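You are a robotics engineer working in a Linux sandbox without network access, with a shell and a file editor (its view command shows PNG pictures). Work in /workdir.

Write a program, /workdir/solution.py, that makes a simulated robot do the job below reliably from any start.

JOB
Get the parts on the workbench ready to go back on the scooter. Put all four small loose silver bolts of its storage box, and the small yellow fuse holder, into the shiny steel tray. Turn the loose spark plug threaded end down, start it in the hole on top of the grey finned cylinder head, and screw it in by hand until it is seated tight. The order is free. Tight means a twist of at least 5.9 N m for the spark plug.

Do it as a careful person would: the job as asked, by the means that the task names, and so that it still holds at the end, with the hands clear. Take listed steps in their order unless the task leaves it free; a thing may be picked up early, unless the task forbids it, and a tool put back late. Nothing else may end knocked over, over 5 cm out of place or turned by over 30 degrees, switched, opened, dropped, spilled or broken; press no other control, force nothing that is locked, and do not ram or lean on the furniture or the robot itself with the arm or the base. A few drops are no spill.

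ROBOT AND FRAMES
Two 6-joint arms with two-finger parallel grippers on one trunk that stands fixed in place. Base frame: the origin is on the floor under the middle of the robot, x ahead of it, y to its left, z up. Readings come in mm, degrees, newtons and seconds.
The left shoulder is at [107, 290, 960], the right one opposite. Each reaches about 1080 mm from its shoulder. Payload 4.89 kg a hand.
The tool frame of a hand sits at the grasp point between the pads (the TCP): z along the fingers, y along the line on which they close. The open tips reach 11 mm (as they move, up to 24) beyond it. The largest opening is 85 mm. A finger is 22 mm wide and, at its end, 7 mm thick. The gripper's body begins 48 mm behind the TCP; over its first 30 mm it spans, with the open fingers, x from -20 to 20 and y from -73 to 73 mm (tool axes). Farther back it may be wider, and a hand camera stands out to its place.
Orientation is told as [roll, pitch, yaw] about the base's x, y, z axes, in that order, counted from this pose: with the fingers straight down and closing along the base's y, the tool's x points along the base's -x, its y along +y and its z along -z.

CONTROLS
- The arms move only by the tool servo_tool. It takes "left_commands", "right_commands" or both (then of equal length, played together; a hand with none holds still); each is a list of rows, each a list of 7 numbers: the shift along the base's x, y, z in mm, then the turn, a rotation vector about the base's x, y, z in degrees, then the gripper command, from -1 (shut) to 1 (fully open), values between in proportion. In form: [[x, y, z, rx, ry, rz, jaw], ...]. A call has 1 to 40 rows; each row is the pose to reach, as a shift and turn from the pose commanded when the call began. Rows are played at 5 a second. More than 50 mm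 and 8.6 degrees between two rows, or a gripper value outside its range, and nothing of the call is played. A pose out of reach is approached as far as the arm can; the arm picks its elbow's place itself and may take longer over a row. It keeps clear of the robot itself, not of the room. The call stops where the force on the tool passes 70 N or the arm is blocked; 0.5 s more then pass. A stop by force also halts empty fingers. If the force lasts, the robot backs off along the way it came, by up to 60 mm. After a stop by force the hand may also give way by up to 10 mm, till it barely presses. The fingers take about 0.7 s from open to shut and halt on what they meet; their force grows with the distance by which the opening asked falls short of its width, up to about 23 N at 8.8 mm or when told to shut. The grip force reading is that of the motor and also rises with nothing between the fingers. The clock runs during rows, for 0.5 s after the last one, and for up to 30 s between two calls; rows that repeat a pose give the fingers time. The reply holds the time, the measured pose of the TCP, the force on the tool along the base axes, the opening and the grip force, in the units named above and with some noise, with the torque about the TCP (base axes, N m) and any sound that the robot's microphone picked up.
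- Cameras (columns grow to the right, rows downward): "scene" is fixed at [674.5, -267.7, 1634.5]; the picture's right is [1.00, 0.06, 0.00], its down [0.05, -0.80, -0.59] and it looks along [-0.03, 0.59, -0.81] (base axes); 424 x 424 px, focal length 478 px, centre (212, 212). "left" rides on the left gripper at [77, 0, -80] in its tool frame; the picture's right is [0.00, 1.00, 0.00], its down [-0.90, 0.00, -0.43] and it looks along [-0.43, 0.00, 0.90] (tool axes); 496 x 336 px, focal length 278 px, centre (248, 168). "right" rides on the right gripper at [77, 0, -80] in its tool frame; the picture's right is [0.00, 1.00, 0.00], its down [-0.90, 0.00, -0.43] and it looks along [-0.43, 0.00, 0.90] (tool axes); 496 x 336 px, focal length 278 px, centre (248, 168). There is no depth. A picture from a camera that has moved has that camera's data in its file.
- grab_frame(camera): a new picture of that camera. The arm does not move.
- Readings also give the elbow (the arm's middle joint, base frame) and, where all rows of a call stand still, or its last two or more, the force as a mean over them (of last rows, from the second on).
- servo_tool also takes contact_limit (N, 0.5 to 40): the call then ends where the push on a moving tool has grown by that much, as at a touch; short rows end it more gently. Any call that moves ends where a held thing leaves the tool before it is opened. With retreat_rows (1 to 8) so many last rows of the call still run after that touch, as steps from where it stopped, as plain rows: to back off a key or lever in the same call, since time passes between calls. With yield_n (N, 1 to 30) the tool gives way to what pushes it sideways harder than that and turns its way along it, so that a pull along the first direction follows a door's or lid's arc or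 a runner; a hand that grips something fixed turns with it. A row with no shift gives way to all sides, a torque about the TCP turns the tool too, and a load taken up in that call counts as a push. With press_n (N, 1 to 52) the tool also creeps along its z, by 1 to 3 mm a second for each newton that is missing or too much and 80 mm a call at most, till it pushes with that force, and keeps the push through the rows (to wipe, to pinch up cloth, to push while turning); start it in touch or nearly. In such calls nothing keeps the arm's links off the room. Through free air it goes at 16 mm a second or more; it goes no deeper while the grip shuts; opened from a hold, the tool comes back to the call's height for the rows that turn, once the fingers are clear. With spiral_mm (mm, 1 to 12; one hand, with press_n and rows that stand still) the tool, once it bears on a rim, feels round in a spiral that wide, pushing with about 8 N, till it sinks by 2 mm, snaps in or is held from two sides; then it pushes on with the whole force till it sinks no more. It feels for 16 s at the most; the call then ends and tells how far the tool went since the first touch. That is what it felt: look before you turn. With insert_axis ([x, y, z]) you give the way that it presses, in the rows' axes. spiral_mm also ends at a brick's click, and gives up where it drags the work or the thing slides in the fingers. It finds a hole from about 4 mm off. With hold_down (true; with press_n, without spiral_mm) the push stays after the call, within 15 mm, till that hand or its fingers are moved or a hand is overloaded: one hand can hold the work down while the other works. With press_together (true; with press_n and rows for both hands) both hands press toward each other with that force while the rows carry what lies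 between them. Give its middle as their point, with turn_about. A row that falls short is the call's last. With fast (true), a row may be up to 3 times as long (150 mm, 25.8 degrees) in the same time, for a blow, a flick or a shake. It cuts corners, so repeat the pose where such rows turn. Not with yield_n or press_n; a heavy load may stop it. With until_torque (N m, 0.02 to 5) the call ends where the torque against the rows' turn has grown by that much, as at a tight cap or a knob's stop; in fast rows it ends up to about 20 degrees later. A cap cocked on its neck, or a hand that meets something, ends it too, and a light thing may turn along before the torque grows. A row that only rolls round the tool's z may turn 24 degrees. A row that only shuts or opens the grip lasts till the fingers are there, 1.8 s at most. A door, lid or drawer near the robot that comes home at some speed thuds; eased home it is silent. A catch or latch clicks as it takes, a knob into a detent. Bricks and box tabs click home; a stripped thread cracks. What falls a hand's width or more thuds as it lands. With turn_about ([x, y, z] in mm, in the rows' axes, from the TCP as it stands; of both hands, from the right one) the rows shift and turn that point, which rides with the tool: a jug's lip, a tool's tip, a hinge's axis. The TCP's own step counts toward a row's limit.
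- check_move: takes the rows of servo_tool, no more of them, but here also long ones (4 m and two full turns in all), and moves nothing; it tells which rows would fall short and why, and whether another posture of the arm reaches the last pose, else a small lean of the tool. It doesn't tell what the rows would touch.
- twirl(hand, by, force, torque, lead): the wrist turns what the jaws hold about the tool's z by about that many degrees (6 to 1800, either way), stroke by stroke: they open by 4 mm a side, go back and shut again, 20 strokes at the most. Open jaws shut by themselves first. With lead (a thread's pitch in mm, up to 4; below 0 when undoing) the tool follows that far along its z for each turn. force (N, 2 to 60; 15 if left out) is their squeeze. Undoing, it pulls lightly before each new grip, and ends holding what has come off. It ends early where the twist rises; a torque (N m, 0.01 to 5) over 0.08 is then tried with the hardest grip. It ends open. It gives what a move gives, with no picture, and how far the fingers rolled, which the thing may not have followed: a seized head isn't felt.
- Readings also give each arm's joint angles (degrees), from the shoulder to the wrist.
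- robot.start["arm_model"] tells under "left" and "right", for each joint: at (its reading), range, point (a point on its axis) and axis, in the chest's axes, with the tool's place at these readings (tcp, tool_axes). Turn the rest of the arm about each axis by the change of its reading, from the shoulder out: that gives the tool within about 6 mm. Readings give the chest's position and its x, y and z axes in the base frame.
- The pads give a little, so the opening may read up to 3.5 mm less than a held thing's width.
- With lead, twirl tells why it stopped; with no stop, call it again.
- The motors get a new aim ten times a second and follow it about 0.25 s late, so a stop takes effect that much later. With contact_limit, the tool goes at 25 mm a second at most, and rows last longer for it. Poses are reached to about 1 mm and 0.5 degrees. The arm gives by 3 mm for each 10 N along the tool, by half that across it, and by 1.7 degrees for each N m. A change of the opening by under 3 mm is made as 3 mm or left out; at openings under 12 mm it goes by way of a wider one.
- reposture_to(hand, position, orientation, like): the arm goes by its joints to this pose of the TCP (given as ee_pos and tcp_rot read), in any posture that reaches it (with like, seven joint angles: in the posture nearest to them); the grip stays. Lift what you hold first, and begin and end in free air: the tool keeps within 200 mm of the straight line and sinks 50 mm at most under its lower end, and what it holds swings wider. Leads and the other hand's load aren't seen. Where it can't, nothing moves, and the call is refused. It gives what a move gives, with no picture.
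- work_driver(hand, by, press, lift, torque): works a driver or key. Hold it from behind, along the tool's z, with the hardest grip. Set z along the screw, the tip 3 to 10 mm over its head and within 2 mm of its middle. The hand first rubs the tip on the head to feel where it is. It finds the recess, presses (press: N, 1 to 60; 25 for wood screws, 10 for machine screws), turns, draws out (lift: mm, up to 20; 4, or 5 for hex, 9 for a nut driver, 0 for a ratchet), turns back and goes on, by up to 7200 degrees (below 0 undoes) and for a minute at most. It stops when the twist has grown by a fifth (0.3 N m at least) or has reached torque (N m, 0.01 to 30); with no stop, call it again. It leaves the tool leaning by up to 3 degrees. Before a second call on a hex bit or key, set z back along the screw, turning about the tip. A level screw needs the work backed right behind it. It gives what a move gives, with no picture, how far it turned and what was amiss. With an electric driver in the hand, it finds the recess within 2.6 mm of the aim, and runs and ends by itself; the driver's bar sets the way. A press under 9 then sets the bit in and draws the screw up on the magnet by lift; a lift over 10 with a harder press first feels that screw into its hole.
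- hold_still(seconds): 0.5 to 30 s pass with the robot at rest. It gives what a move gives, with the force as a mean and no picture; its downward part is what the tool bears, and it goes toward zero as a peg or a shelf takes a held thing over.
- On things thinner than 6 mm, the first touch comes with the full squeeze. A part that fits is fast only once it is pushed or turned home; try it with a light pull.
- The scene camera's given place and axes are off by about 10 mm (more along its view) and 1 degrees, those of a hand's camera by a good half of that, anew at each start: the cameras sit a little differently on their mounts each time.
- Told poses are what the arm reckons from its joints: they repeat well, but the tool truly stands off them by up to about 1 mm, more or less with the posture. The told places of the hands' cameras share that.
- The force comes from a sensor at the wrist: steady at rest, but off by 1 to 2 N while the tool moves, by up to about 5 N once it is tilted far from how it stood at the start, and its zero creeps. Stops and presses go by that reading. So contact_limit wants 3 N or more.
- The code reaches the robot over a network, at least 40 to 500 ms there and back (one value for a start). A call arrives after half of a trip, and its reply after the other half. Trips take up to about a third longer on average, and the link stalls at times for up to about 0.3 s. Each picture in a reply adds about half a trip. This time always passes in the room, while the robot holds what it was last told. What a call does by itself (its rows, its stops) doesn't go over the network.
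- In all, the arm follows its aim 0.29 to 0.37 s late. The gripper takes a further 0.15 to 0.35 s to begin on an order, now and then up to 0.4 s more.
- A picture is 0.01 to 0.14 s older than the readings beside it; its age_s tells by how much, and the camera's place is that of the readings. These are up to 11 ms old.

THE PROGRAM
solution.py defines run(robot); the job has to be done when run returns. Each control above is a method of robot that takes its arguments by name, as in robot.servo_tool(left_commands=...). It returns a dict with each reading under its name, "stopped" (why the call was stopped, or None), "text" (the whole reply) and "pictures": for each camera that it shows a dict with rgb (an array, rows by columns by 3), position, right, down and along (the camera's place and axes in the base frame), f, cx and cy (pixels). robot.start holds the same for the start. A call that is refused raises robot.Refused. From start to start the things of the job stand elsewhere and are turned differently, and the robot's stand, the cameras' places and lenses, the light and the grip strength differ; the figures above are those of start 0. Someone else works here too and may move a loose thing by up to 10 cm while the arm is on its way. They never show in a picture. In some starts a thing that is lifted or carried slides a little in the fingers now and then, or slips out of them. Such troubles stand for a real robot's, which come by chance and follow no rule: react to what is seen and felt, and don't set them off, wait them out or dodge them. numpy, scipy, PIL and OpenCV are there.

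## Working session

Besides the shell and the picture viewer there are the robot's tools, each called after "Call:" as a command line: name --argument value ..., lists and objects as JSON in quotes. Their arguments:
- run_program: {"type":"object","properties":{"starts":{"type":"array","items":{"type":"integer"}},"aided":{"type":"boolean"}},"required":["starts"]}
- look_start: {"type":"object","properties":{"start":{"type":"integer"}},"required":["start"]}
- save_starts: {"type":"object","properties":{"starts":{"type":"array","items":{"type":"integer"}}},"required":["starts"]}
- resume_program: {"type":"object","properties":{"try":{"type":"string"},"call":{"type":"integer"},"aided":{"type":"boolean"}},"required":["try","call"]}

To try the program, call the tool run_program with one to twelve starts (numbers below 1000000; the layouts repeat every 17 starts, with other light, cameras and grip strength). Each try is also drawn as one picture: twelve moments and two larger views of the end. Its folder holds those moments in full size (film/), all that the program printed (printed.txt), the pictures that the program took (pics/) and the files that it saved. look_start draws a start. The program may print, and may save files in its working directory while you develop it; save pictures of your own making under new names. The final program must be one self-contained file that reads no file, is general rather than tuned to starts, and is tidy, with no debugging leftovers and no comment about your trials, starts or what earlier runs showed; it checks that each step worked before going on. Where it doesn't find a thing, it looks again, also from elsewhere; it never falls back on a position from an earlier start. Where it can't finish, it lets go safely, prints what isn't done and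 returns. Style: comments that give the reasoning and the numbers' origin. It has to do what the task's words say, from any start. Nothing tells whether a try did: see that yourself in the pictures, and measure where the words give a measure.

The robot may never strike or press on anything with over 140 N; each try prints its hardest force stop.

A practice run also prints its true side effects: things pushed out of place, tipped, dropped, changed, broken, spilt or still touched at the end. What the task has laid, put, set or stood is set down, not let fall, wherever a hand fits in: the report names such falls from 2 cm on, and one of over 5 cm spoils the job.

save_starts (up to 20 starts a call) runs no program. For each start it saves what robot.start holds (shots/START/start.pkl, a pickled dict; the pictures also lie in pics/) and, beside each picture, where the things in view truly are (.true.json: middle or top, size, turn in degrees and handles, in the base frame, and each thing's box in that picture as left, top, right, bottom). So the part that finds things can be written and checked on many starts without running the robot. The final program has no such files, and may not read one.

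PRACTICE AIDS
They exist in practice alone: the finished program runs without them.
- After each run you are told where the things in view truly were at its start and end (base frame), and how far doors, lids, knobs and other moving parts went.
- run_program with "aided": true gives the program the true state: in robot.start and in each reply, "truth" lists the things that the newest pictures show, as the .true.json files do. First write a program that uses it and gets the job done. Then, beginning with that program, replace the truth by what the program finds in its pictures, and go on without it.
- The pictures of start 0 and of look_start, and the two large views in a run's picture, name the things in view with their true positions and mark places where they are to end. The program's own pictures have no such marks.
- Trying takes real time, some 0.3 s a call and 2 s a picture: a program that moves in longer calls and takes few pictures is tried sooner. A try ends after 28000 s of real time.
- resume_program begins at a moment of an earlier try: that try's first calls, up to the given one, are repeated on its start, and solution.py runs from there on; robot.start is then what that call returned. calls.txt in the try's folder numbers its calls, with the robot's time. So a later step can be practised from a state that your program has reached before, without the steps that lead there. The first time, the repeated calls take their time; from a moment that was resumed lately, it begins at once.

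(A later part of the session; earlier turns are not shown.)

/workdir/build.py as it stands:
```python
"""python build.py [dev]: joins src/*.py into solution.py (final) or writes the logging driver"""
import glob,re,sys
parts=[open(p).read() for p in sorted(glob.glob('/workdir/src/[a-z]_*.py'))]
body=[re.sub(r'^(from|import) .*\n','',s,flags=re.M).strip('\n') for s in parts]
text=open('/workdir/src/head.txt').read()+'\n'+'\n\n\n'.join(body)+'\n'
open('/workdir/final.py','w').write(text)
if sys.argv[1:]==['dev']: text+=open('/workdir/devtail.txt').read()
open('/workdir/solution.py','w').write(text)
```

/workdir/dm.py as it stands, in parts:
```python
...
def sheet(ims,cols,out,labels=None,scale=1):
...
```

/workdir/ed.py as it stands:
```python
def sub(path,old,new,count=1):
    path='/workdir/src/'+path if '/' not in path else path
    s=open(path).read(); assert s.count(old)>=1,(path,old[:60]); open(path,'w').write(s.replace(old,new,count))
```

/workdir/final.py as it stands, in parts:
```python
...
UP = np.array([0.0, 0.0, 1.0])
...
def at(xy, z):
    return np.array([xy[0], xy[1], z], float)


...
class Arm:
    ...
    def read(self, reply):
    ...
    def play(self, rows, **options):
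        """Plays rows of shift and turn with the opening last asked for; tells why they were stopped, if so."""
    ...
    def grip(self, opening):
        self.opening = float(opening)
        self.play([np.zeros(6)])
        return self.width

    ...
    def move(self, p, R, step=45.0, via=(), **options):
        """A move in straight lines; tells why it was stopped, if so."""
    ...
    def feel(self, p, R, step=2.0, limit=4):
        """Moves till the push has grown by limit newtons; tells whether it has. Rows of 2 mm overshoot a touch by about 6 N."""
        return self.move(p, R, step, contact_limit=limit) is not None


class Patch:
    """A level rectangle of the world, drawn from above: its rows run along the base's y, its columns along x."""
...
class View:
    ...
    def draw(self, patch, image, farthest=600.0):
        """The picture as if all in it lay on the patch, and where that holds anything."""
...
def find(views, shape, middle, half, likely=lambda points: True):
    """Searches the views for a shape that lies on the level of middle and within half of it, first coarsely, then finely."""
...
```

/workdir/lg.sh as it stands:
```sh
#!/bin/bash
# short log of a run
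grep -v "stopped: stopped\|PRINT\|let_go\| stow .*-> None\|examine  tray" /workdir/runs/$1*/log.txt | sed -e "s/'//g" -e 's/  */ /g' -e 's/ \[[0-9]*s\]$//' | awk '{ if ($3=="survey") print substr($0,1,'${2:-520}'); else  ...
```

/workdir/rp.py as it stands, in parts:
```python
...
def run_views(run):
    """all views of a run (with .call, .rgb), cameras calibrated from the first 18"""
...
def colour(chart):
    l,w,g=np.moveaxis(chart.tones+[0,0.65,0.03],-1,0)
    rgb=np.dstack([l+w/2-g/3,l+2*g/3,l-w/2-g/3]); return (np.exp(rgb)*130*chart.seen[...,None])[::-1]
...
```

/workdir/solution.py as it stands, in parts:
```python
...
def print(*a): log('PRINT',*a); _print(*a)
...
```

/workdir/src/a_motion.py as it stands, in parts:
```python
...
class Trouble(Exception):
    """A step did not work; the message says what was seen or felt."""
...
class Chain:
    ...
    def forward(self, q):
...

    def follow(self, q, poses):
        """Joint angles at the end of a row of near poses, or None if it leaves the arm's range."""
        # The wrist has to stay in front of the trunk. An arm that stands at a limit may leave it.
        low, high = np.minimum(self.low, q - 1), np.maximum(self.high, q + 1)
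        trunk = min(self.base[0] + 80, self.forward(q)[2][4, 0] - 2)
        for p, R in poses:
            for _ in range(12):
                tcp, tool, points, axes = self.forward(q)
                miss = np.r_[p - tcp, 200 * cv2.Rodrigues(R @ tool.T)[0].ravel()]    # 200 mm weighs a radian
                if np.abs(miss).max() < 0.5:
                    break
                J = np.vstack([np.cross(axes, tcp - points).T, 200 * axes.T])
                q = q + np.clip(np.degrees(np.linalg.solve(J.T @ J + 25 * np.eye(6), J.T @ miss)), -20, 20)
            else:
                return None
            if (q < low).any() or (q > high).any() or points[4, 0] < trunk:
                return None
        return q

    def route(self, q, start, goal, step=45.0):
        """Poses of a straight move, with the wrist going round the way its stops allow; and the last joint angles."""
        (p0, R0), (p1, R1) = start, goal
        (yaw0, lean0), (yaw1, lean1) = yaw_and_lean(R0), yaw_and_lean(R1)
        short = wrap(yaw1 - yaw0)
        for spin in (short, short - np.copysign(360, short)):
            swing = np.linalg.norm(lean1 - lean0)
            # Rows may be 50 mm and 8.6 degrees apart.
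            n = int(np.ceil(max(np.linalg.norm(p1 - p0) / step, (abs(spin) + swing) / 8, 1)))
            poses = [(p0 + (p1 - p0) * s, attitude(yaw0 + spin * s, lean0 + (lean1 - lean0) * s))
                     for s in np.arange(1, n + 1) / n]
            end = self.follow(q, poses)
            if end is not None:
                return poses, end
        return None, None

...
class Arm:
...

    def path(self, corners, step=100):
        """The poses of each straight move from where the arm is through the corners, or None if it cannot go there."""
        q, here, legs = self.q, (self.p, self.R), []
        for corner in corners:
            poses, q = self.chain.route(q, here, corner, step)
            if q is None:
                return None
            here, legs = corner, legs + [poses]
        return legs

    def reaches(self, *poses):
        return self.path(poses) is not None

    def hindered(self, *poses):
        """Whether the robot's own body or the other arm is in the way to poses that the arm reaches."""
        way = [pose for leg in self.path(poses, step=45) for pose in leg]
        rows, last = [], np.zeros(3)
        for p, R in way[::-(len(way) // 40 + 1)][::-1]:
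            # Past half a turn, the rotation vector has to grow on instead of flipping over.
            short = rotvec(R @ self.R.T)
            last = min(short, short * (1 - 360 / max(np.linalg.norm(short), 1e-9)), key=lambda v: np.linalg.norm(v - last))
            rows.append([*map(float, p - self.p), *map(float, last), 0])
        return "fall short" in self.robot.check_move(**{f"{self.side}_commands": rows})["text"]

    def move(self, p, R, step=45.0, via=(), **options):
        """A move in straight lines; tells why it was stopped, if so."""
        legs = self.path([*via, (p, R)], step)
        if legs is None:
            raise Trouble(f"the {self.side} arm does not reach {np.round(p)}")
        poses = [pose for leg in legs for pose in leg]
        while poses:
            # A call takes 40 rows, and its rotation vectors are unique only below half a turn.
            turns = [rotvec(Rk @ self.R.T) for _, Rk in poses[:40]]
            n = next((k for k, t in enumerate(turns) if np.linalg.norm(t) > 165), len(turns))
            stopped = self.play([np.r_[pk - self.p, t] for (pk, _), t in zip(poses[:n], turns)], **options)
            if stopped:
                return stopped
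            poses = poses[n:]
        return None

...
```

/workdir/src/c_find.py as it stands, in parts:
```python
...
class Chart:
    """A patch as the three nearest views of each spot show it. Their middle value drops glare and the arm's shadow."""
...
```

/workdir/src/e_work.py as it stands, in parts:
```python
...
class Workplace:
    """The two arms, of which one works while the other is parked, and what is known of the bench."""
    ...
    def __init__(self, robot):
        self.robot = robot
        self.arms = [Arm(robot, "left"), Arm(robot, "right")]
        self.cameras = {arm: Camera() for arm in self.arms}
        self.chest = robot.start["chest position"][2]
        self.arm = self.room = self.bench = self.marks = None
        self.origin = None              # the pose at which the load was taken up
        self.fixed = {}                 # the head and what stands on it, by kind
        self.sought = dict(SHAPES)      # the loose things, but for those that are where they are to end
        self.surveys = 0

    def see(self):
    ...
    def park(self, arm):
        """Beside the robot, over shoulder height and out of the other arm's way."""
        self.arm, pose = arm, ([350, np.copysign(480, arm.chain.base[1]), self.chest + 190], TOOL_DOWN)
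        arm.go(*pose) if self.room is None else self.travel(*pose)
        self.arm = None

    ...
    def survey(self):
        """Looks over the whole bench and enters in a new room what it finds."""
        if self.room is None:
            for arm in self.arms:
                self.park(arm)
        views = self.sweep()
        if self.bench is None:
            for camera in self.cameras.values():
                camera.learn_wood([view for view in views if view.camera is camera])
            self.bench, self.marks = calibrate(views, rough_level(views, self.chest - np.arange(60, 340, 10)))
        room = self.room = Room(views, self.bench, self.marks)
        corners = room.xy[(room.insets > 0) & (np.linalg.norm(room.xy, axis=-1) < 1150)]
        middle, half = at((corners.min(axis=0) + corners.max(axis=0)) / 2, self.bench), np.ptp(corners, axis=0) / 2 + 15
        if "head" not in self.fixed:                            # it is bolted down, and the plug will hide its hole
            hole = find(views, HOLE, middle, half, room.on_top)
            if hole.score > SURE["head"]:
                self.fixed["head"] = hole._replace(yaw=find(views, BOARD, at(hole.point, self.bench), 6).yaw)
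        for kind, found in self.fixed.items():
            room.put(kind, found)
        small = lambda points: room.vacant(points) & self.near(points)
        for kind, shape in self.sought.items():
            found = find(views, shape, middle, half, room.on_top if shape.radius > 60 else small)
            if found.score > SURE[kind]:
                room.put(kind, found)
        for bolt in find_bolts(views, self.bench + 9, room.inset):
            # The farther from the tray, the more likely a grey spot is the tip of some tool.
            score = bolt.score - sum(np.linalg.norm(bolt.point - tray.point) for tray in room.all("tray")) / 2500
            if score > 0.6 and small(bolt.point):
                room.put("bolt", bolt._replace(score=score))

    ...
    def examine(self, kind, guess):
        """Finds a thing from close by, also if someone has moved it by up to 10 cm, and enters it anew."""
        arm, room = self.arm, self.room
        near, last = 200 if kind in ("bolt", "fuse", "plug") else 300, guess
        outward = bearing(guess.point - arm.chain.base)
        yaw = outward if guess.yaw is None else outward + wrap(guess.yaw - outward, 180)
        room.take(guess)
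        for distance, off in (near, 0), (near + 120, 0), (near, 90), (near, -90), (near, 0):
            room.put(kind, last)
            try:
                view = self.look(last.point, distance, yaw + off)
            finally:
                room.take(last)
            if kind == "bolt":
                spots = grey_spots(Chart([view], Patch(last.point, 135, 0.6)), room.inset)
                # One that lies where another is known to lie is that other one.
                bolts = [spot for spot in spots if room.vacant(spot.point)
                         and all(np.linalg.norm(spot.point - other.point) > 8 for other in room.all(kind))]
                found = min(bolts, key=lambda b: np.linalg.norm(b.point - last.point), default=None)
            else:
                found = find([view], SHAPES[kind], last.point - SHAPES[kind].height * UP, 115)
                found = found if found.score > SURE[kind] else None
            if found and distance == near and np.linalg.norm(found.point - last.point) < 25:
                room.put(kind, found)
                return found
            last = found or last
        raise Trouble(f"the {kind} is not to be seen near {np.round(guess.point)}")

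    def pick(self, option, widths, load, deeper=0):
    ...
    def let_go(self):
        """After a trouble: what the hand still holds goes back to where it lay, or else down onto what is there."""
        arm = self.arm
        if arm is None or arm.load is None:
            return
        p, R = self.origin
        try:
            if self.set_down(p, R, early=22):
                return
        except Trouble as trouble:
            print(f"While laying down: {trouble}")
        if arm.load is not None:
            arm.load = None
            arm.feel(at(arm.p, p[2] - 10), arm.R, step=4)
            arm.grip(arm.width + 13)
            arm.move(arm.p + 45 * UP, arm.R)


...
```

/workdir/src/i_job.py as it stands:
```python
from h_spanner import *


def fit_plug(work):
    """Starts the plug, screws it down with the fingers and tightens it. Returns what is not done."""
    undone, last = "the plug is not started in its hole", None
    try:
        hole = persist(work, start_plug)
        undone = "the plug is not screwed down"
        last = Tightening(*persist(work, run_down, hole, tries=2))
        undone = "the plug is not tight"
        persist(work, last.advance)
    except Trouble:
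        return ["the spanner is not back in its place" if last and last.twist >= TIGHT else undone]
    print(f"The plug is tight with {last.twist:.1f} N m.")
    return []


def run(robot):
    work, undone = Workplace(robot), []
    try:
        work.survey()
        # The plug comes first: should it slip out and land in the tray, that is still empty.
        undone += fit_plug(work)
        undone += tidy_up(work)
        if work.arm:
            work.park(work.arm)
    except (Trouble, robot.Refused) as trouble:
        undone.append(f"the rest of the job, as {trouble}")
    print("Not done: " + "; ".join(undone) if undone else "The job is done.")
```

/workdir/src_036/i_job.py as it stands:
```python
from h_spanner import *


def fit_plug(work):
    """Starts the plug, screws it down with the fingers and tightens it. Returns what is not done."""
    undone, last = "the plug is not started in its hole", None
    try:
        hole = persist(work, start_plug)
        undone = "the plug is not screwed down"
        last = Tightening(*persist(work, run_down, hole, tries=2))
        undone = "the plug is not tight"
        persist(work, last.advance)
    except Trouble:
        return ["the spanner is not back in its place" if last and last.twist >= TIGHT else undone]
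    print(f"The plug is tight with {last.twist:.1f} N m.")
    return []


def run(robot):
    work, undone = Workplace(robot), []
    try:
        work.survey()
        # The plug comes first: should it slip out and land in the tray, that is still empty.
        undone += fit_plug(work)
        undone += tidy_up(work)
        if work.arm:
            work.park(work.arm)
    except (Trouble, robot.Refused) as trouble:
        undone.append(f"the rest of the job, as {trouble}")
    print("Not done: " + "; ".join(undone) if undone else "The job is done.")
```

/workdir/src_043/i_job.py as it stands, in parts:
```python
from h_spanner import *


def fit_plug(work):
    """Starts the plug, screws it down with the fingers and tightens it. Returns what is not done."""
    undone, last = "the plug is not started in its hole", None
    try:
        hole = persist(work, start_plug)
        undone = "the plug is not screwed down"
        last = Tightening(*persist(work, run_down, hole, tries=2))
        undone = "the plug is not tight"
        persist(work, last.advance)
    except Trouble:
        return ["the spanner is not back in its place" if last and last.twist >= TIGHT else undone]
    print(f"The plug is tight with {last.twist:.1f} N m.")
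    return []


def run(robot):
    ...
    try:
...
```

```bash
cd /workdir && ./lg.sh 044_start40 900 | head -40; ./lg.sh 044_start11 900 | head -70
```

```text
 92.2 #71 survey 799.8768567767323 [(head, F(1.09 [650. 170.5 897.9] 0)), (tray, F(1.00 [472.5 115.5 824.9] 171)), (spanner, F(1.16 [740.5 457.5 810.9] 90)), (fuse, F(0.99 [248. 168. 809.9] 296)), (plug, F(1.24 [224.5 219.5 808.9] 251)), (bolt, F(0.89 [320.5 72.7 808.9] 90)), (bolt, F(0.87 [298.8 115.9 808.9] None)), (bolt, F(0.88 [350. -7.8 808.9] 88)), (bolt, F(0.86 [434.8 229.3 808.9] -179))]
 147.3 #88 sight_hole (,,) [650. 170.5 897.9] -> ([649.8 170.4 899.9],0.4)
 181.7 #109 examine plug F(1.24 [224.5 219.5 808.9] 251) !! Trouble the plug is not to be seen near [224. 220. 809.]
 273.9 #178 survey 799.8768567767323 [(head, F(1.09 [650. 170.5 897.9] 0)), (tray, F(1.04 [472.5 115. 824.9] 171)), (spanner, F(1.15 [740.5 457. 810.9] 90)), (fuse, F(1.01 [248. 167.5 809.9] 296)), (plug, F(1.15 [416.5 230. 808.9] 1)), (bolt, F(0.73 [230.8 236.2 808.9] None)), (bolt, F(0.88 [299.3 115.2 808.9] None)), (bolt, F(0.88 [349.9 -7.2 808.9] 88)), (bolt, F(0.89 [320.2 72.3 808.9] 90)), (bolt, F(0.62 [988.9 46.4 808.9] None))]
 328.9 #195 sight_hole (,,) [650. 170.5 897.9] -> ([649.9 170.3 899.4],0.2)
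 335.3 #199 examine plug F(1.15 [416.5 230. 808.9] 1) -> F(1.15 [418.5 230. 808.9] 1)
 356.7 #212 pick Opt(0.1 left 36 [426.5 230.1 826. ] yaw 1 lean [0. 0.]) (9,21) -> None
 370.6 #223 set_down [457.9 -31.3 826. ] -> True
 370.6 #223 lay_plug_out F(1.15 [418.5 230. 808.9] 1) [649.9 170.3 897.9] -> F(1.00 [450. -30. 808.9] -9)
 375.1 #228 examine plug F(1.00 [450. -30. 808.9] -9) -> F(1.24 [449.5 -30. 808.9] 352)
 391.1 #235 pick Opt(6.4 left 30 [424.6 -26.5 825. ] yaw 172 lean [44.6 -6.3]) (8,13) -> None
 403.2 #242 stand_up Hold([70.7 -0.4 70.7] [28.7 -0. 53.1]) ([632.7 170.9 980.7],) -> None
 419.1 #251 start_thread [649.9 170.3 897.9] Hold([70.7 -0.4 70.7] [28.7 -0. 53.1]) -> True
 439.2 #262 plug_top [649.9 170.3 897.9] -> 962.2
 584.6 #327 plug_top [650.1 170.2 897.9] -> 952.6
 712.0 #390 find_corners -> 100.3
 723.8 #396 plug_top [649.9 169.7 897.9] -> 944.4
 723.8 #396 run_down [649.9 170.3 897.9] -> ([649.9 169.7 897.9],100.3)
 732.9 #405 examine spanner F(1.15 [740.5 457. 810.9] 90) -> F(1.10 [740.5 457. 810.9] 90)
 754.7 #417 pick Opt(0.0 left 24 [734.2 431. 831.5] yaw -88 lean [14.5 28.1]) (9,15) -> None
 771.1 #424 stand_up Hold([91.5 -0.1 40.3] [83.2 0. 60.9]) ([ 629.8 160.2 1068.5],) -> None
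 786.2 #433 fit_socket Hold([91.5 -0.1 40.3] [83.2 0. 60.9]) [649.9 169.7 897.9] 100.3 -> 10.1
 815.5 #451 lever [649.9 169.7 897.9] 10.1 -> (7.2,-4.3)
 834.0 #459 pull_spanner Hold([91.5 -0.1 40.3] [85.2 0. 56.3]) [649.9 169.7 897.9] -4.3 -> None
 852.8 #470 set_down [722.8 440.2 825.2] -> True
 852.8 #470 lay_spanner Hold([91.5 -0.1 40.3] [85.2 0. 56.3]) F(1.15 [740.5 457. 810.9] 90) -> None
 869.8 #480 examine fuse F(1.01 [248. 167.5 809.9] 296) -> F(1.01 [247.5 167. 809.9] 294)
 879.6 #486 pick Opt(0.1 left 38 [245.1 172.5 826. ] yaw -66 lean [0. 0.]) (4,25) -> None
 892.2 #496 set_down [427.9 104.6 829.7] 6 -> True
 914.6 #510 examine bolt F(0.89 [320.2 72.3 808.9] 90) -> F(1.00 [319.4 71.3 808.9] 92)
 925.0 #518 pick Opt(0.2 left 36 [319.4 71.3 826. ] yaw -88 lean [0. 0.]) (4,25) -> None
 937.1 #528 set_down [510.3 90.6 830.1] 6 -> True
 954.1 #538 examine bolt F(0.88 [349.9 -7.2 808.9] 88) -> F(1.00 [349.1 -8.7 808.9] 88)
 963.7 #545 pick Opt(0.2 left 36 [349.1 -8.7 826. ] yaw -92 lean [0. 0.]) (4,25) -> None
 976.7 #555 set_down [514.7 126. 829.9] 6 -> True
 991.0 #565 examine bolt F(0.88 [299.3 115.2 808.9] None) -> F(1.00 [303.6 112.5 808.9] None)
 999.5 #571 pick Opt(0.0 left 36 [303.6 112.5 826. ] yaw -52 lean [0. 0.]) (4,25) -> None
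1011.7 #581 set_down [431.9 139.6 830.3] 6 -> True
1025.2 #591 examine bolt F(0.73 [230.8 236.2 808.9] None) -> F(1.00 [230.3 235.3 808.9] None)
1035.9 #599 pick Opt(2.5 left 36 [234.5 230.7 828. ] yaw -47 lean [-10.2 11. ]) (4,25) -> None
 107.1 #71 survey 800.0134397001638 [(head, F(1.09 [ 650. -129.5 898. ] 0)), (tray, F(1.05 [ 449.5 -218.5 825. ] 90)), (spanner, F(1.21 [740.5 158.5 811. ] 90)), (fuse, F(0.96 [348.5 17.5 810. ] -1)), (plug, F(1.06 [417. -69. 809.] 1)), (bolt, F(0.91 [ 371.9 -143.1 809. ] None)), (bolt, F(0.86 [ 319.4 -227. 809. ] 92)), (bolt, F(0.86 [ 350.4 -305.4 809. ] 90)), (bolt, F(0.79 [301.1 34.2 809. ] None))]
 160.8 #84 sight_hole (,,) [ 650. -129.5 898. ] -> ([ 649.8 -129.6 898.7],0.5)
 166.9 #88 examine plug F(1.06 [417. -69. 809.] 1) -> F(1.20 [418. -69. 809.] -1)
 186.6 #97 pick Opt(6.6 right 30 [392.9 -68.6 825.2] yaw 179 lean [45. -0.8]) (8,13) -> None
 198.7 #103 stand_up Hold([70.7 0.3 70.7] [29.2 0. 53.2]) ([ 637.9 -141.7 981.3],) -> None
 216.7 #112 start_thread [ 649.8 -129.6 898. ] Hold([70.7 0.3 70.7] [29.2 0. 53.2]) -> True
 240.4 #124 plug_top [ 649.8 -129.6 898. ] -> 962.3
 394.7 #189 plug_top [ 649.9 -129.6 898. ] -> 952.1
 528.8 #252 find_corners -> 91.3
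 542.0 #258 plug_top [ 650.1 -129.7 898. ] -> 944.5
 542.0 #258 run_down [ 649.8 -129.6 898. ] -> ([ 650.1 -129.7 898. ],91.3)
 556.0 #266 examine spanner F(1.21 [740.5 158.5 811. ] 90) -> F(1.21 [740.5 160.5 811. ] 90)
 578.9 #279 pick Opt(0.0 left 24 [734.5 134.4 831.6] yaw -87 lean [14.1 28.3]) (9,15) -> None
 594.0 #285 stand_up Hold([91.7 0. 39.8] [84.1 0. 60.2]) ([ 634.5 -114.7 1069.1],) -> None
 612.7 #294 fit_socket Hold([91.7 0. 39.8] [84.1 0. 60.2]) [ 650.1 -129.7 898. ] 91.3 -> -59.1
 652.9 #314 lever [ 650.1 -129.7 898. ] -59.1 -> (7.5,-74.1)
 675.3 #322 pull_spanner Hold([91.7 0. 39.8] [86.1 0. 55.6]) [ 650.1 -129.7 898. ] -74.1 -> None
 698.6 #333 set_down [723.1 141.2 824.9] -> True
 698.6 #333 lay_spanner Hold([91.7 0. 39.8] [86.1 0. 55.6]) F(1.21 [740.5 158.5 811. ] 90) -> None
 720.5 #343 examine fuse F(0.96 [348.5 17.5 810. ] -1) -> F(1.06 [350. 18. 810.] -3)
 735.0 #352 pick Opt(0.3 right 38 [344. 18.3 826.1] yaw -3 lean [0. 0.]) (4,25) -> None
 738.7 #355 set_down [ 431. -179. 829.7] 6 !! Lost it slipped out of the right hand at [386. -76. 866.]
 738.7 #355 stow fuse F(0.96 [348.5 17.5 810. ] -1) ((21,18),(21,0)) 89.6 !! Lost it slipped out of the right hand at [386. -76. 866.]
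 843.3 #425 survey 800.0134397001638 [(head, F(1.09 [ 650. -129.5 898. ] 0)), (seated plug, F(1.00 [ 650.1 -129.7 898. ] 0)), (tray, F(1.05 [ 449.5 -218.5 825. ] 90)), (spanner, F(1.23 [728.5 171.5 811. ] 90)), (fuse, F(0.98 [381.5 -29. 810. ] 334)), (bolt, F(0.91 [ 372.4 -143.8 809. ] None)), (bolt, F(0.86 [ 350.2 -306.3 809. ] 92)), (bolt, F(0.86 [ 320. -226.6 809. ] 89)), (bolt, F(0.83 [300.9 38.3 809. ] None))]
 894.7 #434 examine fuse F(0.98 [381.5 -29. 810. ] 334) -> F(1.07 [382.5 -29.5 810. ] 331)
 906.4 #440 pick Opt(0.4 right 38 [377.3 -26.6 826.1] yaw -29 lean [0. 0.]) (4,25) -> None
 920.8 #450 set_down [ 431. -178.7 829.6] 6 -> True
 949.4 #465 examine bolt F(0.91 [ 372.4 -143.8 809. ] None) -> F(1.00 [ 374.9 -141.3 809. ] None)
 961.4 #472 pick Opt(0.2 right 36 [ 374.9 -141.3 826.1] yaw -3 lean [0. 0.]) (4,25) -> None
 975.3 #482 set_down [ 431.4 -261.6 830. ] 6 -> True
 991.0 #491 examine bolt F(0.86 [ 320. -226.6 809. ] 89) -> F(1.00 [ 319.1 -226.9 809. ] 89)
1000.6 #497 pick Opt(0.3 right 36 [ 319.1 -226.9 826.1] yaw 89 lean [0. 0.]) (4,25) -> None
1016.4 #507 set_down [ 468. -261.3 830.4] 6 -> True
1032.8 #516 examine bolt F(0.86 [ 350.2 -306.3 809. ] 92) -> F(1.00 [ 349.3 -306.6 809. ] 89)
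1042.9 #522 pick Opt(0.3 right 36 [ 349.3 -306.6 826.1] yaw 89 lean [0. 0.]) (4,25) -> None
1057.2 #532 set_down [ 467.2 -177. 830.2] 6 -> True
1072.8 #542 examine bolt F(0.83 [300.9 38.3 809. ] None) -> F(1.00 [303.9 38.6 809. ] None)
1085.7 #550 pick Opt(0.0 right 36 [303.9 38.6 826.1] yaw 62 lean [0. 0.]) (4,25) -> None
1100.5 #560 set_down [ 467.8 -219.6 829.5] 6 -> True
1109.2 #566 tidy_up -> ()
1116.3 #567 END
```

```bash
cd /workdir && cat > t_q.py <<'E'
from rp import *
from c_find import *
V,b,m,T=run_views('044_start40')
P=Patch([260,220,b+9],90,0.5)
ims=[colour(Chart(V[:22],P))]
for v in V[:22]:
    im,ok=v.draw(P,v.rgb)
    if ok[180,110]: ims.append((im*ok[...,None])[::-1])
sheet(ims,3,'v/a.png')
print(len(ims))
E
python t_q.py
```

```text
2
```

View /workdir/v/a.png

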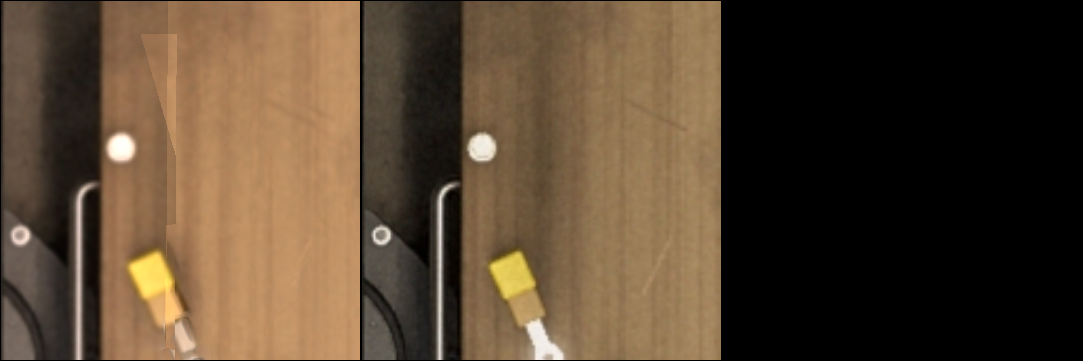

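```bash
cd /workdir && python - <<'E'
from ed import sub
sub('a_motion.py','''    def follow(self, q, poses):
        """Joint angles at the end of a row of near poses, or None if it leaves the arm's range."""
        # The wrist has to stay in front of the trunk. An arm that stands at a limit may leave it.
        low, high = np.minimum(self.low, q - 1), np.maximum(self.high, q + 1)
        trunk = min(self.base[0] + 80, self.forward(q)[2][4, 0] - 2)
''','''    def follow(self, q, poses, slack=0):
        """Joint angles at the end of a row of near poses, or None if it leaves the arm's range by more than slack degrees."""
        # The wrist has to stay in front of the trunk. An arm that stands at a limit may leave it.
        low, high = np.minimum(self.low, q - 1) - slack, np.maximum(self.high, q + 1) + slack
        trunk = min(self.base[0] + 80, self.forward(q)[2][4, 0] - 2) - 5 * slack
''')
sub('a_motion.py','''    def route(self, q, start, goal, step=45.0):''','''    def route(self, q, start, goal, step=45.0, slack=0):''')
sub('a_motion.py','''            end = self.follow(q, poses)
''','''            end = self.follow(q, poses, slack)
''')
sub('a_motion.py','''    def path(self, corners, step=100):''','''    def path(self, corners, step=100, slack=0):''')
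sub('a_motion.py','''self.chain.route(q, here, corner, step)''','''self.chain.route(q, here, corner, step, slack)''')
sub('a_motion.py','''        return self.path(poses) is not None
''','''        return self.path(poses) is not None
''')
sub('a_motion.py','''        way = [pose for leg in self.path(poses, step=45) for pose in leg]
''','''        way = [pose for leg in self.path(poses) for pose in leg]
''')
sub('a_motion.py','''        legs = self.path([*via, (p, R)], step)
''','''        legs = self.path([*via, (p, R)], step) or self.path([*via, (p, R)], step, slack=3)    # it may just touch a limit
''')
sub('e_work.py','''        self.surveys = 0
''','''        self.missed = {}                # by kind, where a close look has just found nothing
        self.surveys = 0
''')
sub('e_work.py','''            found = find(views, shape, middle, half, room.on_top if shape.radius > 60 else small)
''','''            # Other things may chance to look like this one, so the place of such a miss is left out once.
            missed, fits = self.missed.pop(kind, np.zeros(3)), room.on_top if shape.radius > 60 else small
            found = find(views, shape, middle, half, lambda points: fits(points) & (np.linalg.norm(points - missed, axis=-1) > 20))
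''')
sub('e_work.py','''        raise Trouble(f"the {kind} is not to be seen near {np.round(guess.point)}")
''','''        self.missed[kind] = guess.point
        raise Trouble(f"the {kind} is not to be seen near {np.round(guess.point)}")
''')
E
./lg.sh 044_start47 900 | head -30
```

```text
 90.6 #71 survey 799.4345635747303 [(head, F(1.05 [ 849. -129.5 897.4] 0)), (tray, F(1.07 [ 649.5 -220. 824.4] 90)), (spanner, F(1.19 [940.5 155. 810.4] 90)), (fuse, F(0.97 [ 434.5 -284.5 809.4] -1)), (plug, F(1.15 [616.5 -70. 808.4] -1)), (bolt, F(0.85 [651.8 -4.1 808.4] None)), (bolt, F(0.80 [522.7 140.3 808.4] None)), (bolt, F(0.90 [ 519.6 -227.5 808.4] 89)), (bolt, F(0.86 [ 549.9 -306.6 808.4] 91))]
 139.6 #84 sight_hole (,,) [ 849. -129.5 897.4] -> ([ 849.8 -129.5 896.8],0.3)
 144.6 #88 examine plug F(1.15 [616.5 -70. 808.4] -1) -> F(1.14 [617. -70. 808.4] 1)
 159.9 #96 pick Opt(8.4 right 30 [591.9 -70.4 824.6] yaw -179 lean [45. 0.8]) (8,13) -> None
 170.1 #102 stand_up Hold([71.2 0.8 70.2] [29.3 0. 53. ]) ([ 836.5 -140.3 980.5],) -> None
 185.9 #112 start_thread [ 849.8 -129.5 897.4] Hold([71.2 0.8 70.2] [29.3 0. 53. ]) -> True
 205.0 #124 plug_top [ 849.8 -129.5 897.4] -> 961.6
 347.7 #189 plug_top [ 849.5 -130.1 897.4] -> 951.5
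 468.7 #252 find_corners -> 95.0
 479.6 #258 plug_top [ 849.6 -129.5 897.4] -> 943.7
 479.6 #258 run_down [ 849.8 -129.5 897.4] -> ([ 849.6 -129.5 897.4],95.0)
 485.9 #260 Traceback (most recent call last):
 File "solution.py", line 1616, in run
 try: _run(Spy(robot))
 ~~~~^^^^^^^^^^^^
 File "solution.py", line 1592, in run
 undone += fit_plug(work)
 ~~~~~~~~^^^^^^
 File "solution.py", line 1580, in fit_plug
 persist(work, last.advance)
 ~~~~~~~^^^^^^^^^^^^^^^^^^^^
 File "solution.py", line 1019, in persist
 return step(work, *arguments)
 File "solution.py", line 1554, in advance
 hold = take_spanner(work, self.home)
 File "solution.py", line 1417, in take_spanner
 option = work.choose(shaft_grips(work, spanner, home, work.arms))
 File "solution.py", line 879, in choose
 if not option.arm.hindered(*option.poses):
 ~~~~~~~~~~~~~~~~~~~^^^^^^^^^^^^^^^
```

```bash
cd /workdir && python build.py dev
```

```text
(no output)
```

Call:
run_program --starts '[47,49,50,51,42,43]' --aided true

```text
start 47: the program ran to its end; ended at 818 s after 485 calls; force stops 0; side effects: none; picture: runs/045_start47/film.png
truly, at the start (base frame, mm): box bolt middle [550.0, -307.0, 807.0], turned -93.0 degrees; parts tray middle [650.0, -220.0, 812.0], turned -90.0 degrees; box bolt middle [520.0, -227.0, 807.0], turned -96.0 degrees; box bolt middle [652.0, -5.0, 811.0], turned -148.0 degrees; box bolt middle [523.0, 142.0, 811.0], turned 111.0 degrees; fuse holder middle [451.0, -286.0, 806.0], turned -2.0 degrees; cylinder head middle [850.0, -130.0, 849.0], turned -90.0 degrees; spark plug middle [616.0, -70.0, 808.0], turned -90.0 degrees; drive case cover middle [750.0, 119.0, 813.0], turned -90.0 degrees; 8 mm T-wrench middle [765.0, -402.0, 806.0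], turned 0.0 degrees; scooter battery middle [870.0, -350.0, 850.0], turned -15.0 degrees
truly, at the end (base frame, mm): box bolt middle [669.0, -264.0, 811.0], turned -179.0 degrees; parts tray middle [650.0, -220.0, 812.0], turned -90.0 degrees; box bolt middle [633.0, -262.0, 811.0], turned -175.0 degrees; box bolt middle [665.0, -180.0, 815.0], turned 178.0 degrees; box bolt middle [665.0, -221.0, 815.0], turned 59.0 degrees; fuse holder middle [633.0, -203.0, 810.0], turned -90.0 degrees; cylinder head middle [850.0, -130.0, 849.0], turned -90.0 degrees
truly, parts that move: left bench drawer slides from 0 (shut) to 340 (open) mm: 0 at the start, 0 to 0 on the way, 0 at the end; right bench drawer slides from 0 (shut) to 340 (open) mm: 0 at the start, 0 to 0 on the way, 0 at the end
The plug is tight with 7.2 N m.
The job is done.

start 49: the program ran to its end; ended at 1036 s after 589 calls; force stops 0; side effects: none; picture: runs/045_start49/film.png
truly, at the start (base frame, mm): box bolt middle [400.0, 43.0, 807.0], turned -93.0 degrees; parts tray middle [500.0, 130.0, 812.0], turned -90.0 degrees; box bolt middle [370.0, 123.0, 807.0], turned -96.0 degrees; box bolt middle [422.0, 122.0, 811.0], turned -5.0 degrees; box bolt middle [604.0, 249.0, 811.0], turned 89.0 degrees; fuse holder middle [353.0, 267.0, 806.0], turned 42.0 degrees; cylinder head middle [700.0, 220.0, 849.0], turned -90.0 degrees; 8 mm T-wrench middle [615.0, -52.0, 806.0], turned 0.0 degrees; scooter battery middle [720.0, 0.0, 850.0], turned -15.0 degrees; drive case cover middle [600.0, 469.0, 813.0], turned -90.0 degrees; spark plug middle [466.0, 280.0, 808.0], turned -90.0 degrees; air box lid middle [930.0, -70.0, 871.0], turned -90.0 degrees
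truly, at the end (base frame, mm): box bolt middle [516.0, 174.0, 811.0], turned -1.0 degrees; parts tray middle [500.0, 130.0, 812.0], turned -90.0 degrees; box bolt middle [516.0, 88.0, 811.0], turned -1.0 degrees; box bolt middle [481.0, 85.0, 815.0], turned 80.0 degrees; box bolt middle [516.0, 130.0, 815.0], turned 104.0 degrees; fuse holder middle [481.0, 153.0, 810.0], turned 90.0 degrees; cylinder head middle [700.0, 220.0, 849.0], turned -90.0 degrees; drive case cover middle [600.0, 469.0, 813.0], turned -90.0 degrees
truly, parts that move: left bench drawer slides from 0 (shut) to 340 (open) mm: 0 at the start, 0 to 0 on the way, 0 at the end
The plug is tight with 7.3 N m.
With the fuse: the fingers closed to 0 mm at [336. 251. 827.]
The job is done.

start 50: the program ran to its end; ended at 1005 s after 527 calls; force stops 0; side effects: none; picture: runs/045_start50/film.png
truly, at the start (base frame, mm): box bolt middle [400.0, -257.0, 807.0], turned -93.0 degrees; parts tray middle [481.0, -109.0, 812.0], turned -5.0 degrees; box bolt middle [370.0, -177.0, 807.0], turned -96.0 degrees; box bolt middle [390.0, 33.0, 811.0], turned -148.0 degrees; box bolt middle [461.0, 293.0, 811.0], turned -62.0 degrees; fuse holder middle [376.0, 113.0, 806.0], turned -165.0 degrees; cylinder head middle [700.0, -80.0, 849.0], turned -90.0 degrees; 8 mm T-wrench middle [615.0, -352.0, 806.0], turned 0.0 degrees; scooter battery middle [720.0, -300.0, 850.0], turned -15.0 degrees; drive case cover middle [600.0, 169.0, 813.0], turned -90.0 degrees; spark plug middle [466.0, -20.0, 808.0], turned -90.0 degrees; plug spanner middle [790.0, 207.0, 811.0], turned 0.0 degrees; air box lid middle [930.0, -370.0, 871.0], turned -90.0 degrees
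truly, at the end (base frame, mm): box bolt middle [439.0, -86.0, 811.0], turned -6.0 degrees; parts tray middle [481.0, -109.0, 812.0], turned -5.0 degrees; box bolt middle [523.0, -92.0, 811.0], turned -6.0 degrees; box bolt middle [520.0, -132.0, 815.0], turned -119.0 degrees; box bolt middle [481.0, -88.0, 815.0], turned -144.0 degrees; fuse holder middle [458.0, -125.0, 810.0], turned -5.0 degrees; cylinder head middle [700.0, -80.0, 849.0], turned -90.0 degrees; 8 mm T-wrench middle [615.0, -352.0, 806.0], turned 0.0 degrees
truly, parts that move: left bench drawer slides from 0 (shut) to 340 (open) mm: 0 at the start, 0 to 0 on the way, 0 at the end
The plug is tight with 7.3 N m.
The job is done.

start 51: the program ran to its end; ended at 1037 s after 489 calls; force stops 0; side effects: none; picture: runs/045_start51/film.png
truly, at the start (base frame, mm): box bolt middle [818.0, 31.0, 807.0], turned -48.0 degrees; parts tray middle [827.0, 163.0, 812.0], turned -45.0 degrees; box bolt middle [740.0, 66.0, 807.0], turned -51.0 degrees; box bolt middle [650.0, 39.0, 811.0], turned 18.0 degrees; box bolt middle [598.0, 143.0, 811.0], turned 109.0 degrees; fuse holder middle [812.0, 321.0, 806.0], turned -2.0 degrees; cylinder head middle [905.0, 368.0, 849.0], turned -45.0 degrees; drive case cover middle [658.0, 473.0, 813.0], turned -45.0 degrees; spark plug middle [697.0, 245.0, 808.0], turned -45.0 degrees
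truly, at the end (base frame, mm): box bolt middle [870.0, 147.0, 811.0], turned -133.0 degrees; parts tray middle [827.0, 163.0, 812.0], turned -45.0 degrees; box bolt middle [846.0, 119.0, 811.0], turned 134.0 degrees; box bolt middle [807.0, 202.0, 815.0], turned 96.0 degrees; box bolt middle [837.0, 171.0, 815.0], turned 177.0 degrees; fuse holder middle [801.0, 162.0, 810.0], turned -44.0 degrees; cylinder head middle [905.0, 368.0, 849.0], turned -45.0 degrees
truly, parts that move: left bench drawer slides from 0 (shut) to 340 (open) mm: 0 at the start, 0 to 0 on the way, 0 at the end; right bench drawer slides from 0 (shut) to 340 (open) mm: 0 at the start, 0 to 0 on the way, 0 at the end
The plug is tight with 7.3 N m.
The job is done.

start 42: the program ran to its end; ended at 962 s after 509 calls; force stops 0; side effects: none; picture: runs/045_start42/film.png
truly, at the start (base frame, mm): box bolt middle [400.0, -257.0, 807.0], turned -93.0 degrees; parts tray middle [500.0, -170.0, 812.0], turned -90.0 degrees; box bolt middle [370.0, -177.0, 807.0], turned -96.0 degrees; box bolt middle [505.0, 53.0, 811.0], turned 142.0 degrees; box bolt middle [318.0, 133.0, 811.0], turned 99.0 degrees; fuse holder middle [286.0, -21.0, 806.0], turned -90.0 degrees; cylinder head middle [700.0, -80.0, 849.0], turned -90.0 degrees; drive case cover middle [600.0, 169.0, 813.0], turned -90.0 degrees; scooter battery middle [720.0, -300.0, 850.0], turned -15.0 degrees; 8 mm T-wrench middle [615.0, -352.0, 806.0], turned 0.0 degrees; spark plug middle [466.0, -20.0, 808.0], turned -90.0 degrees; plug spanner middle [790.0, 207.0, 811.0], turned 0.0 degrees; air box lid middle [930.0, -370.0, 871.0], turned -90.0 degrees; air filter box middle [930.0, -350.0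, 825.0], turned -90.0 degrees
truly, at the end (base frame, mm): box bolt middle [516.0, -211.0, 811.0], turned -1.0 degrees; parts tray middle [500.0, -170.0, 812.0], turned -90.0 degrees; box bolt middle [480.0, -214.0, 811.0], turned 89.0 degrees; box bolt middle [516.0, -130.0, 815.0], turned 107.0 degrees; box bolt middle [519.0, -173.0, 810.0], turned 88.0 degrees; fuse holder middle [482.0, -151.0, 810.0], turned -91.0 degrees; cylinder head middle [700.0, -80.0, 849.0], turned -90.0 degrees; 8 mm T-wrench middle [615.0, -352.0, 806.0], turned 0.0 degrees
truly, parts that move: left bench drawer slides from 0 (shut) to 340 (open) mm: 0 at the start, 0 to 0 on the way, 0 at the end
The plug is tight with 7.5 N m.
With the bolt: the fingers closed to 0 mm at [319. 134. 827.]
The job is done.

start 43: the program ran to its end; ended at 1037 s after 532 calls; force stops 0; side effects: none; picture: runs/045_start43/film.png
truly, at the start (base frame, mm): box bolt middle [350.0, -7.0, 807.0], turned -93.0 degrees; parts tray middle [450.0, 80.0, 812.0], turned -90.0 degrees; box bolt middle [320.0, 73.0, 807.0], turned -96.0 degrees; box bolt middle [313.0, 286.0, 811.0], turned -168.0 degrees; box bolt middle [307.0, 248.0, 811.0], turned 31.0 degrees; fuse holder middle [339.0, 390.0, 806.0], turned -80.0 degrees; cylinder head middle [650.0, 170.0, 849.0], turned -90.0 degrees; scooter battery middle [670.0, -50.0, 850.0], turned -15.0 degrees; drive case cover middle [550.0, 419.0, 813.0], turned -90.0 degrees; 8 mm T-wrench middle [565.0, -102.0, 806.0], turned 0.0 degrees; spark plug middle [416.0, 230.0, 808.0], turned -90.0 degrees; measuring jug middle [890.0, 150.0, 872.0], turned -90.0 degrees; plug spanner middle [740.0, 457.0, 811.0], turned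 0.0 degrees; air box lid middle [880.0, -120.0, 871.0], turned -90.0 degrees; air filter box middle [880.0, -100.0, 825.0], turned -90.0 degrees
truly, at the end (base frame, mm): box bolt middle [469.0, 77.0, 810.0], turned 135.0 degrees; parts tray middle [450.0, 80.0, 812.0], turned -90.0 degrees; box bolt middle [430.0, 39.0, 811.0], turned -90.0 degrees; box bolt middle [466.0, 121.0, 815.0], turned -139.0 degrees; box bolt middle [466.0, 37.0, 815.0], turned 104.0 degrees; fuse holder middle [433.0, 98.0, 810.0], turned -90.0 degrees; cylinder head middle [650.0, 170.0, 849.0], turned -90.0 degrees; drive case cover middle [550.0, 419.0, 813.0], turned -90.0 degrees
truly, parts that move: left bench drawer slides from 0 (shut) to 340 (open) mm: 0 at the start, 0 to 0 on the way, 0 at the end
The plug is tight with 7.2 N m.
With the bolt: the fingers closed to 0 mm at [351.  -8. 826.]
The job is done.
```

View /workdir/runs/045_start43/film.png

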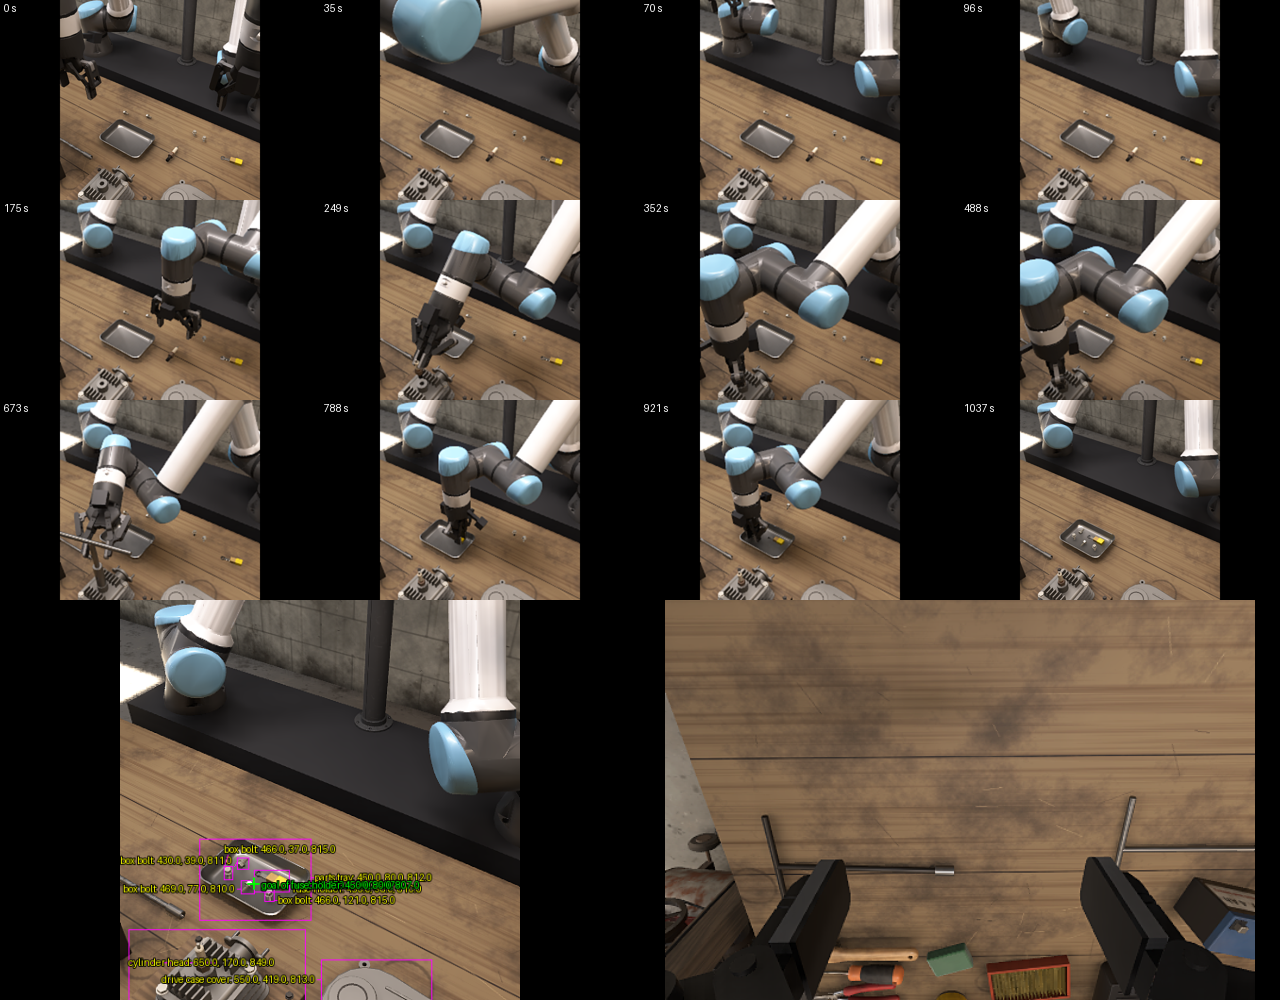

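```bash
cd /workdir; ./lg.sh 045_start49 300 | sed -n 18,50p
```

```text
 656.2 #345 set_down [770.9 482.9 825.5] -> True
 656.2 #345 lay_spanner Hold([91.6 0. 40.2] [85.8 0. 55.9]) F(1.11 [790.5 507.5 811.5] 89) -> None
 674.4 #357 examine fuse F(0.97 [341. 255.5 810.5] 42) -> F(1.03 [340.5 255.5 810.5] 43)
 688.8 #367 pick Opt(0.4 left 38 [336.1 251.4 826.6] yaw 43 lean [0. 0.]) (4,25) !! Trouble the fingers closed to 0 mm at [336. 251. 827.]
 688.8 #367 stow fuse F(0.97 [341. 255.5 810.5] 42) ((21,18),(21,0)) 89.6 !! Trouble the fingers closed to 0 mm at [336. 251. 827.]
 715.9 #384 examine fuse F(0.87 [340.5 255.5 810.5] 43) -> F(1.04 [295. 184. 810.5] 48)
 733.1 #392 pick Opt(0.4 left 38 [291. 179.5 826.6] yaw -132 lean [0. 0.]) (4,25) -> None
 745.6 #402 set_down [481.6 131.6 830.5] 6 -> True
 763.4 #415 examine bolt F(0.92 [421.4 121.9 809.5] None) -> F(1.00 [424.6 119.7 809.5] None)
 773.2 #422 pick Opt(0.2 left 36 [424.6 119.7 826.6] yaw 6 lean [0. 0.]) (4,25) -> None
 787.0 #432 set_down [482.1 87.8 830.7] 6 -> True
 803.4 #442 examine bolt F(0.90 [370. 122.7 809.5] 92) -> F(1.00 [370. 122.1 809.5] 90)
 812.5 #448 pick Opt(0.2 left 36 [370. 122.1 826.6] yaw -90 lean [0. 0.]) (4,25) -> None
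 824.9 #458 set_down [517.3 87.1 830.9] 6 -> True
 837.7 #468 examine bolt F(0.90 [400. 41.7 809.5] 93) -> F(1.00 [399.6 42. 809.5] 91)
 847.3 #475 pick Opt(0.2 left 36 [399.6 42. 826.6] yaw -89 lean [0. 0.]) (4,25) -> None
 859.8 #485 set_down [517. 172.5 830.7] 6 -> True
 957.3 #558 survey 800.5307865012779 [(head, F(1.05 [700. 220. 898.5] 0)), (seated plug, F(1.00 [700.2 220.1 898.5] 0)), (tray, F(1.07 [500. 130.5 825.5] 89)), (spanner, F(1.14 [777. 508.5 811.5] 88)), (bolt, F(0.89 [606. 250.9 809.5] None))]
 993.9 #563 examine bolt F(0.89 [606. 250.9 809.5] None) -> F(1.00 [606.3 247.6 809.5] None)
1006.8 #572 pick Opt(5.0 left 36 [594.8 251.3 828.9] yaw -18 lean [28.6 -9. ]) (4,25) -> None
1019.6 #582 set_down [506.1 130.4 832.8] 6 -> True
1028.1 #588 tidy_up -> ()
1035.5 #589 END
```

```bash
cd /workdir && python - <<'E'
from ed import sub
sub('e_work.py','''        except Trouble as trouble:
            print(f"While laying down: {trouble}")
        if arm.load is not None:
            arm.load = None
            arm.feel(at(arm.p, p[2] - 10), arm.R, step=4)
            arm.grip(arm.width + 13)
            arm.move(arm.p + 45 * UP, arm.R)
''','''        except Trouble as trouble:
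            print(f"While laying down: {trouble}")
        if arm.load is not None:
            arm.load = None
            arm.play([[0, 0, z, 0, 0, 0] for z in np.linspace(0, p[2] - 10 - arm.p[2], 40)], contact_limit=4)
            arm.grip(arm.width + 13)
            arm.play([[0, 0, 45, 0, 0, 0]])
''')
s=open('src/i_job.py').read()
a=s.index('def run(robot)')
s=s[:a]+'''def stand_clear(work):
    if work.arm:
        work.park(work.arm)
    return []


def run(robot):
    work, undone = Workplace(robot), []
    # The plug comes first: should it slip out and land in the tray, that is still empty.
    for aim, step in ("fitting the plug", fit_plug), ("filling the tray", tidy_up), ("clearing the hands", stand_clear):
        try:
            if work.room is None:
                work.survey()
            undone += step(work)
        except (Trouble, robot.Refused) as trouble:
            undone.append(f"{aim}, as {trouble}")
            work.let_go()
    print("Not done: " + "; ".join(undone) if undone else "The job is done.")
'''
open('src/i_job.py','w').write(s)
E
python build.py dev
```

```text
(no output)
```

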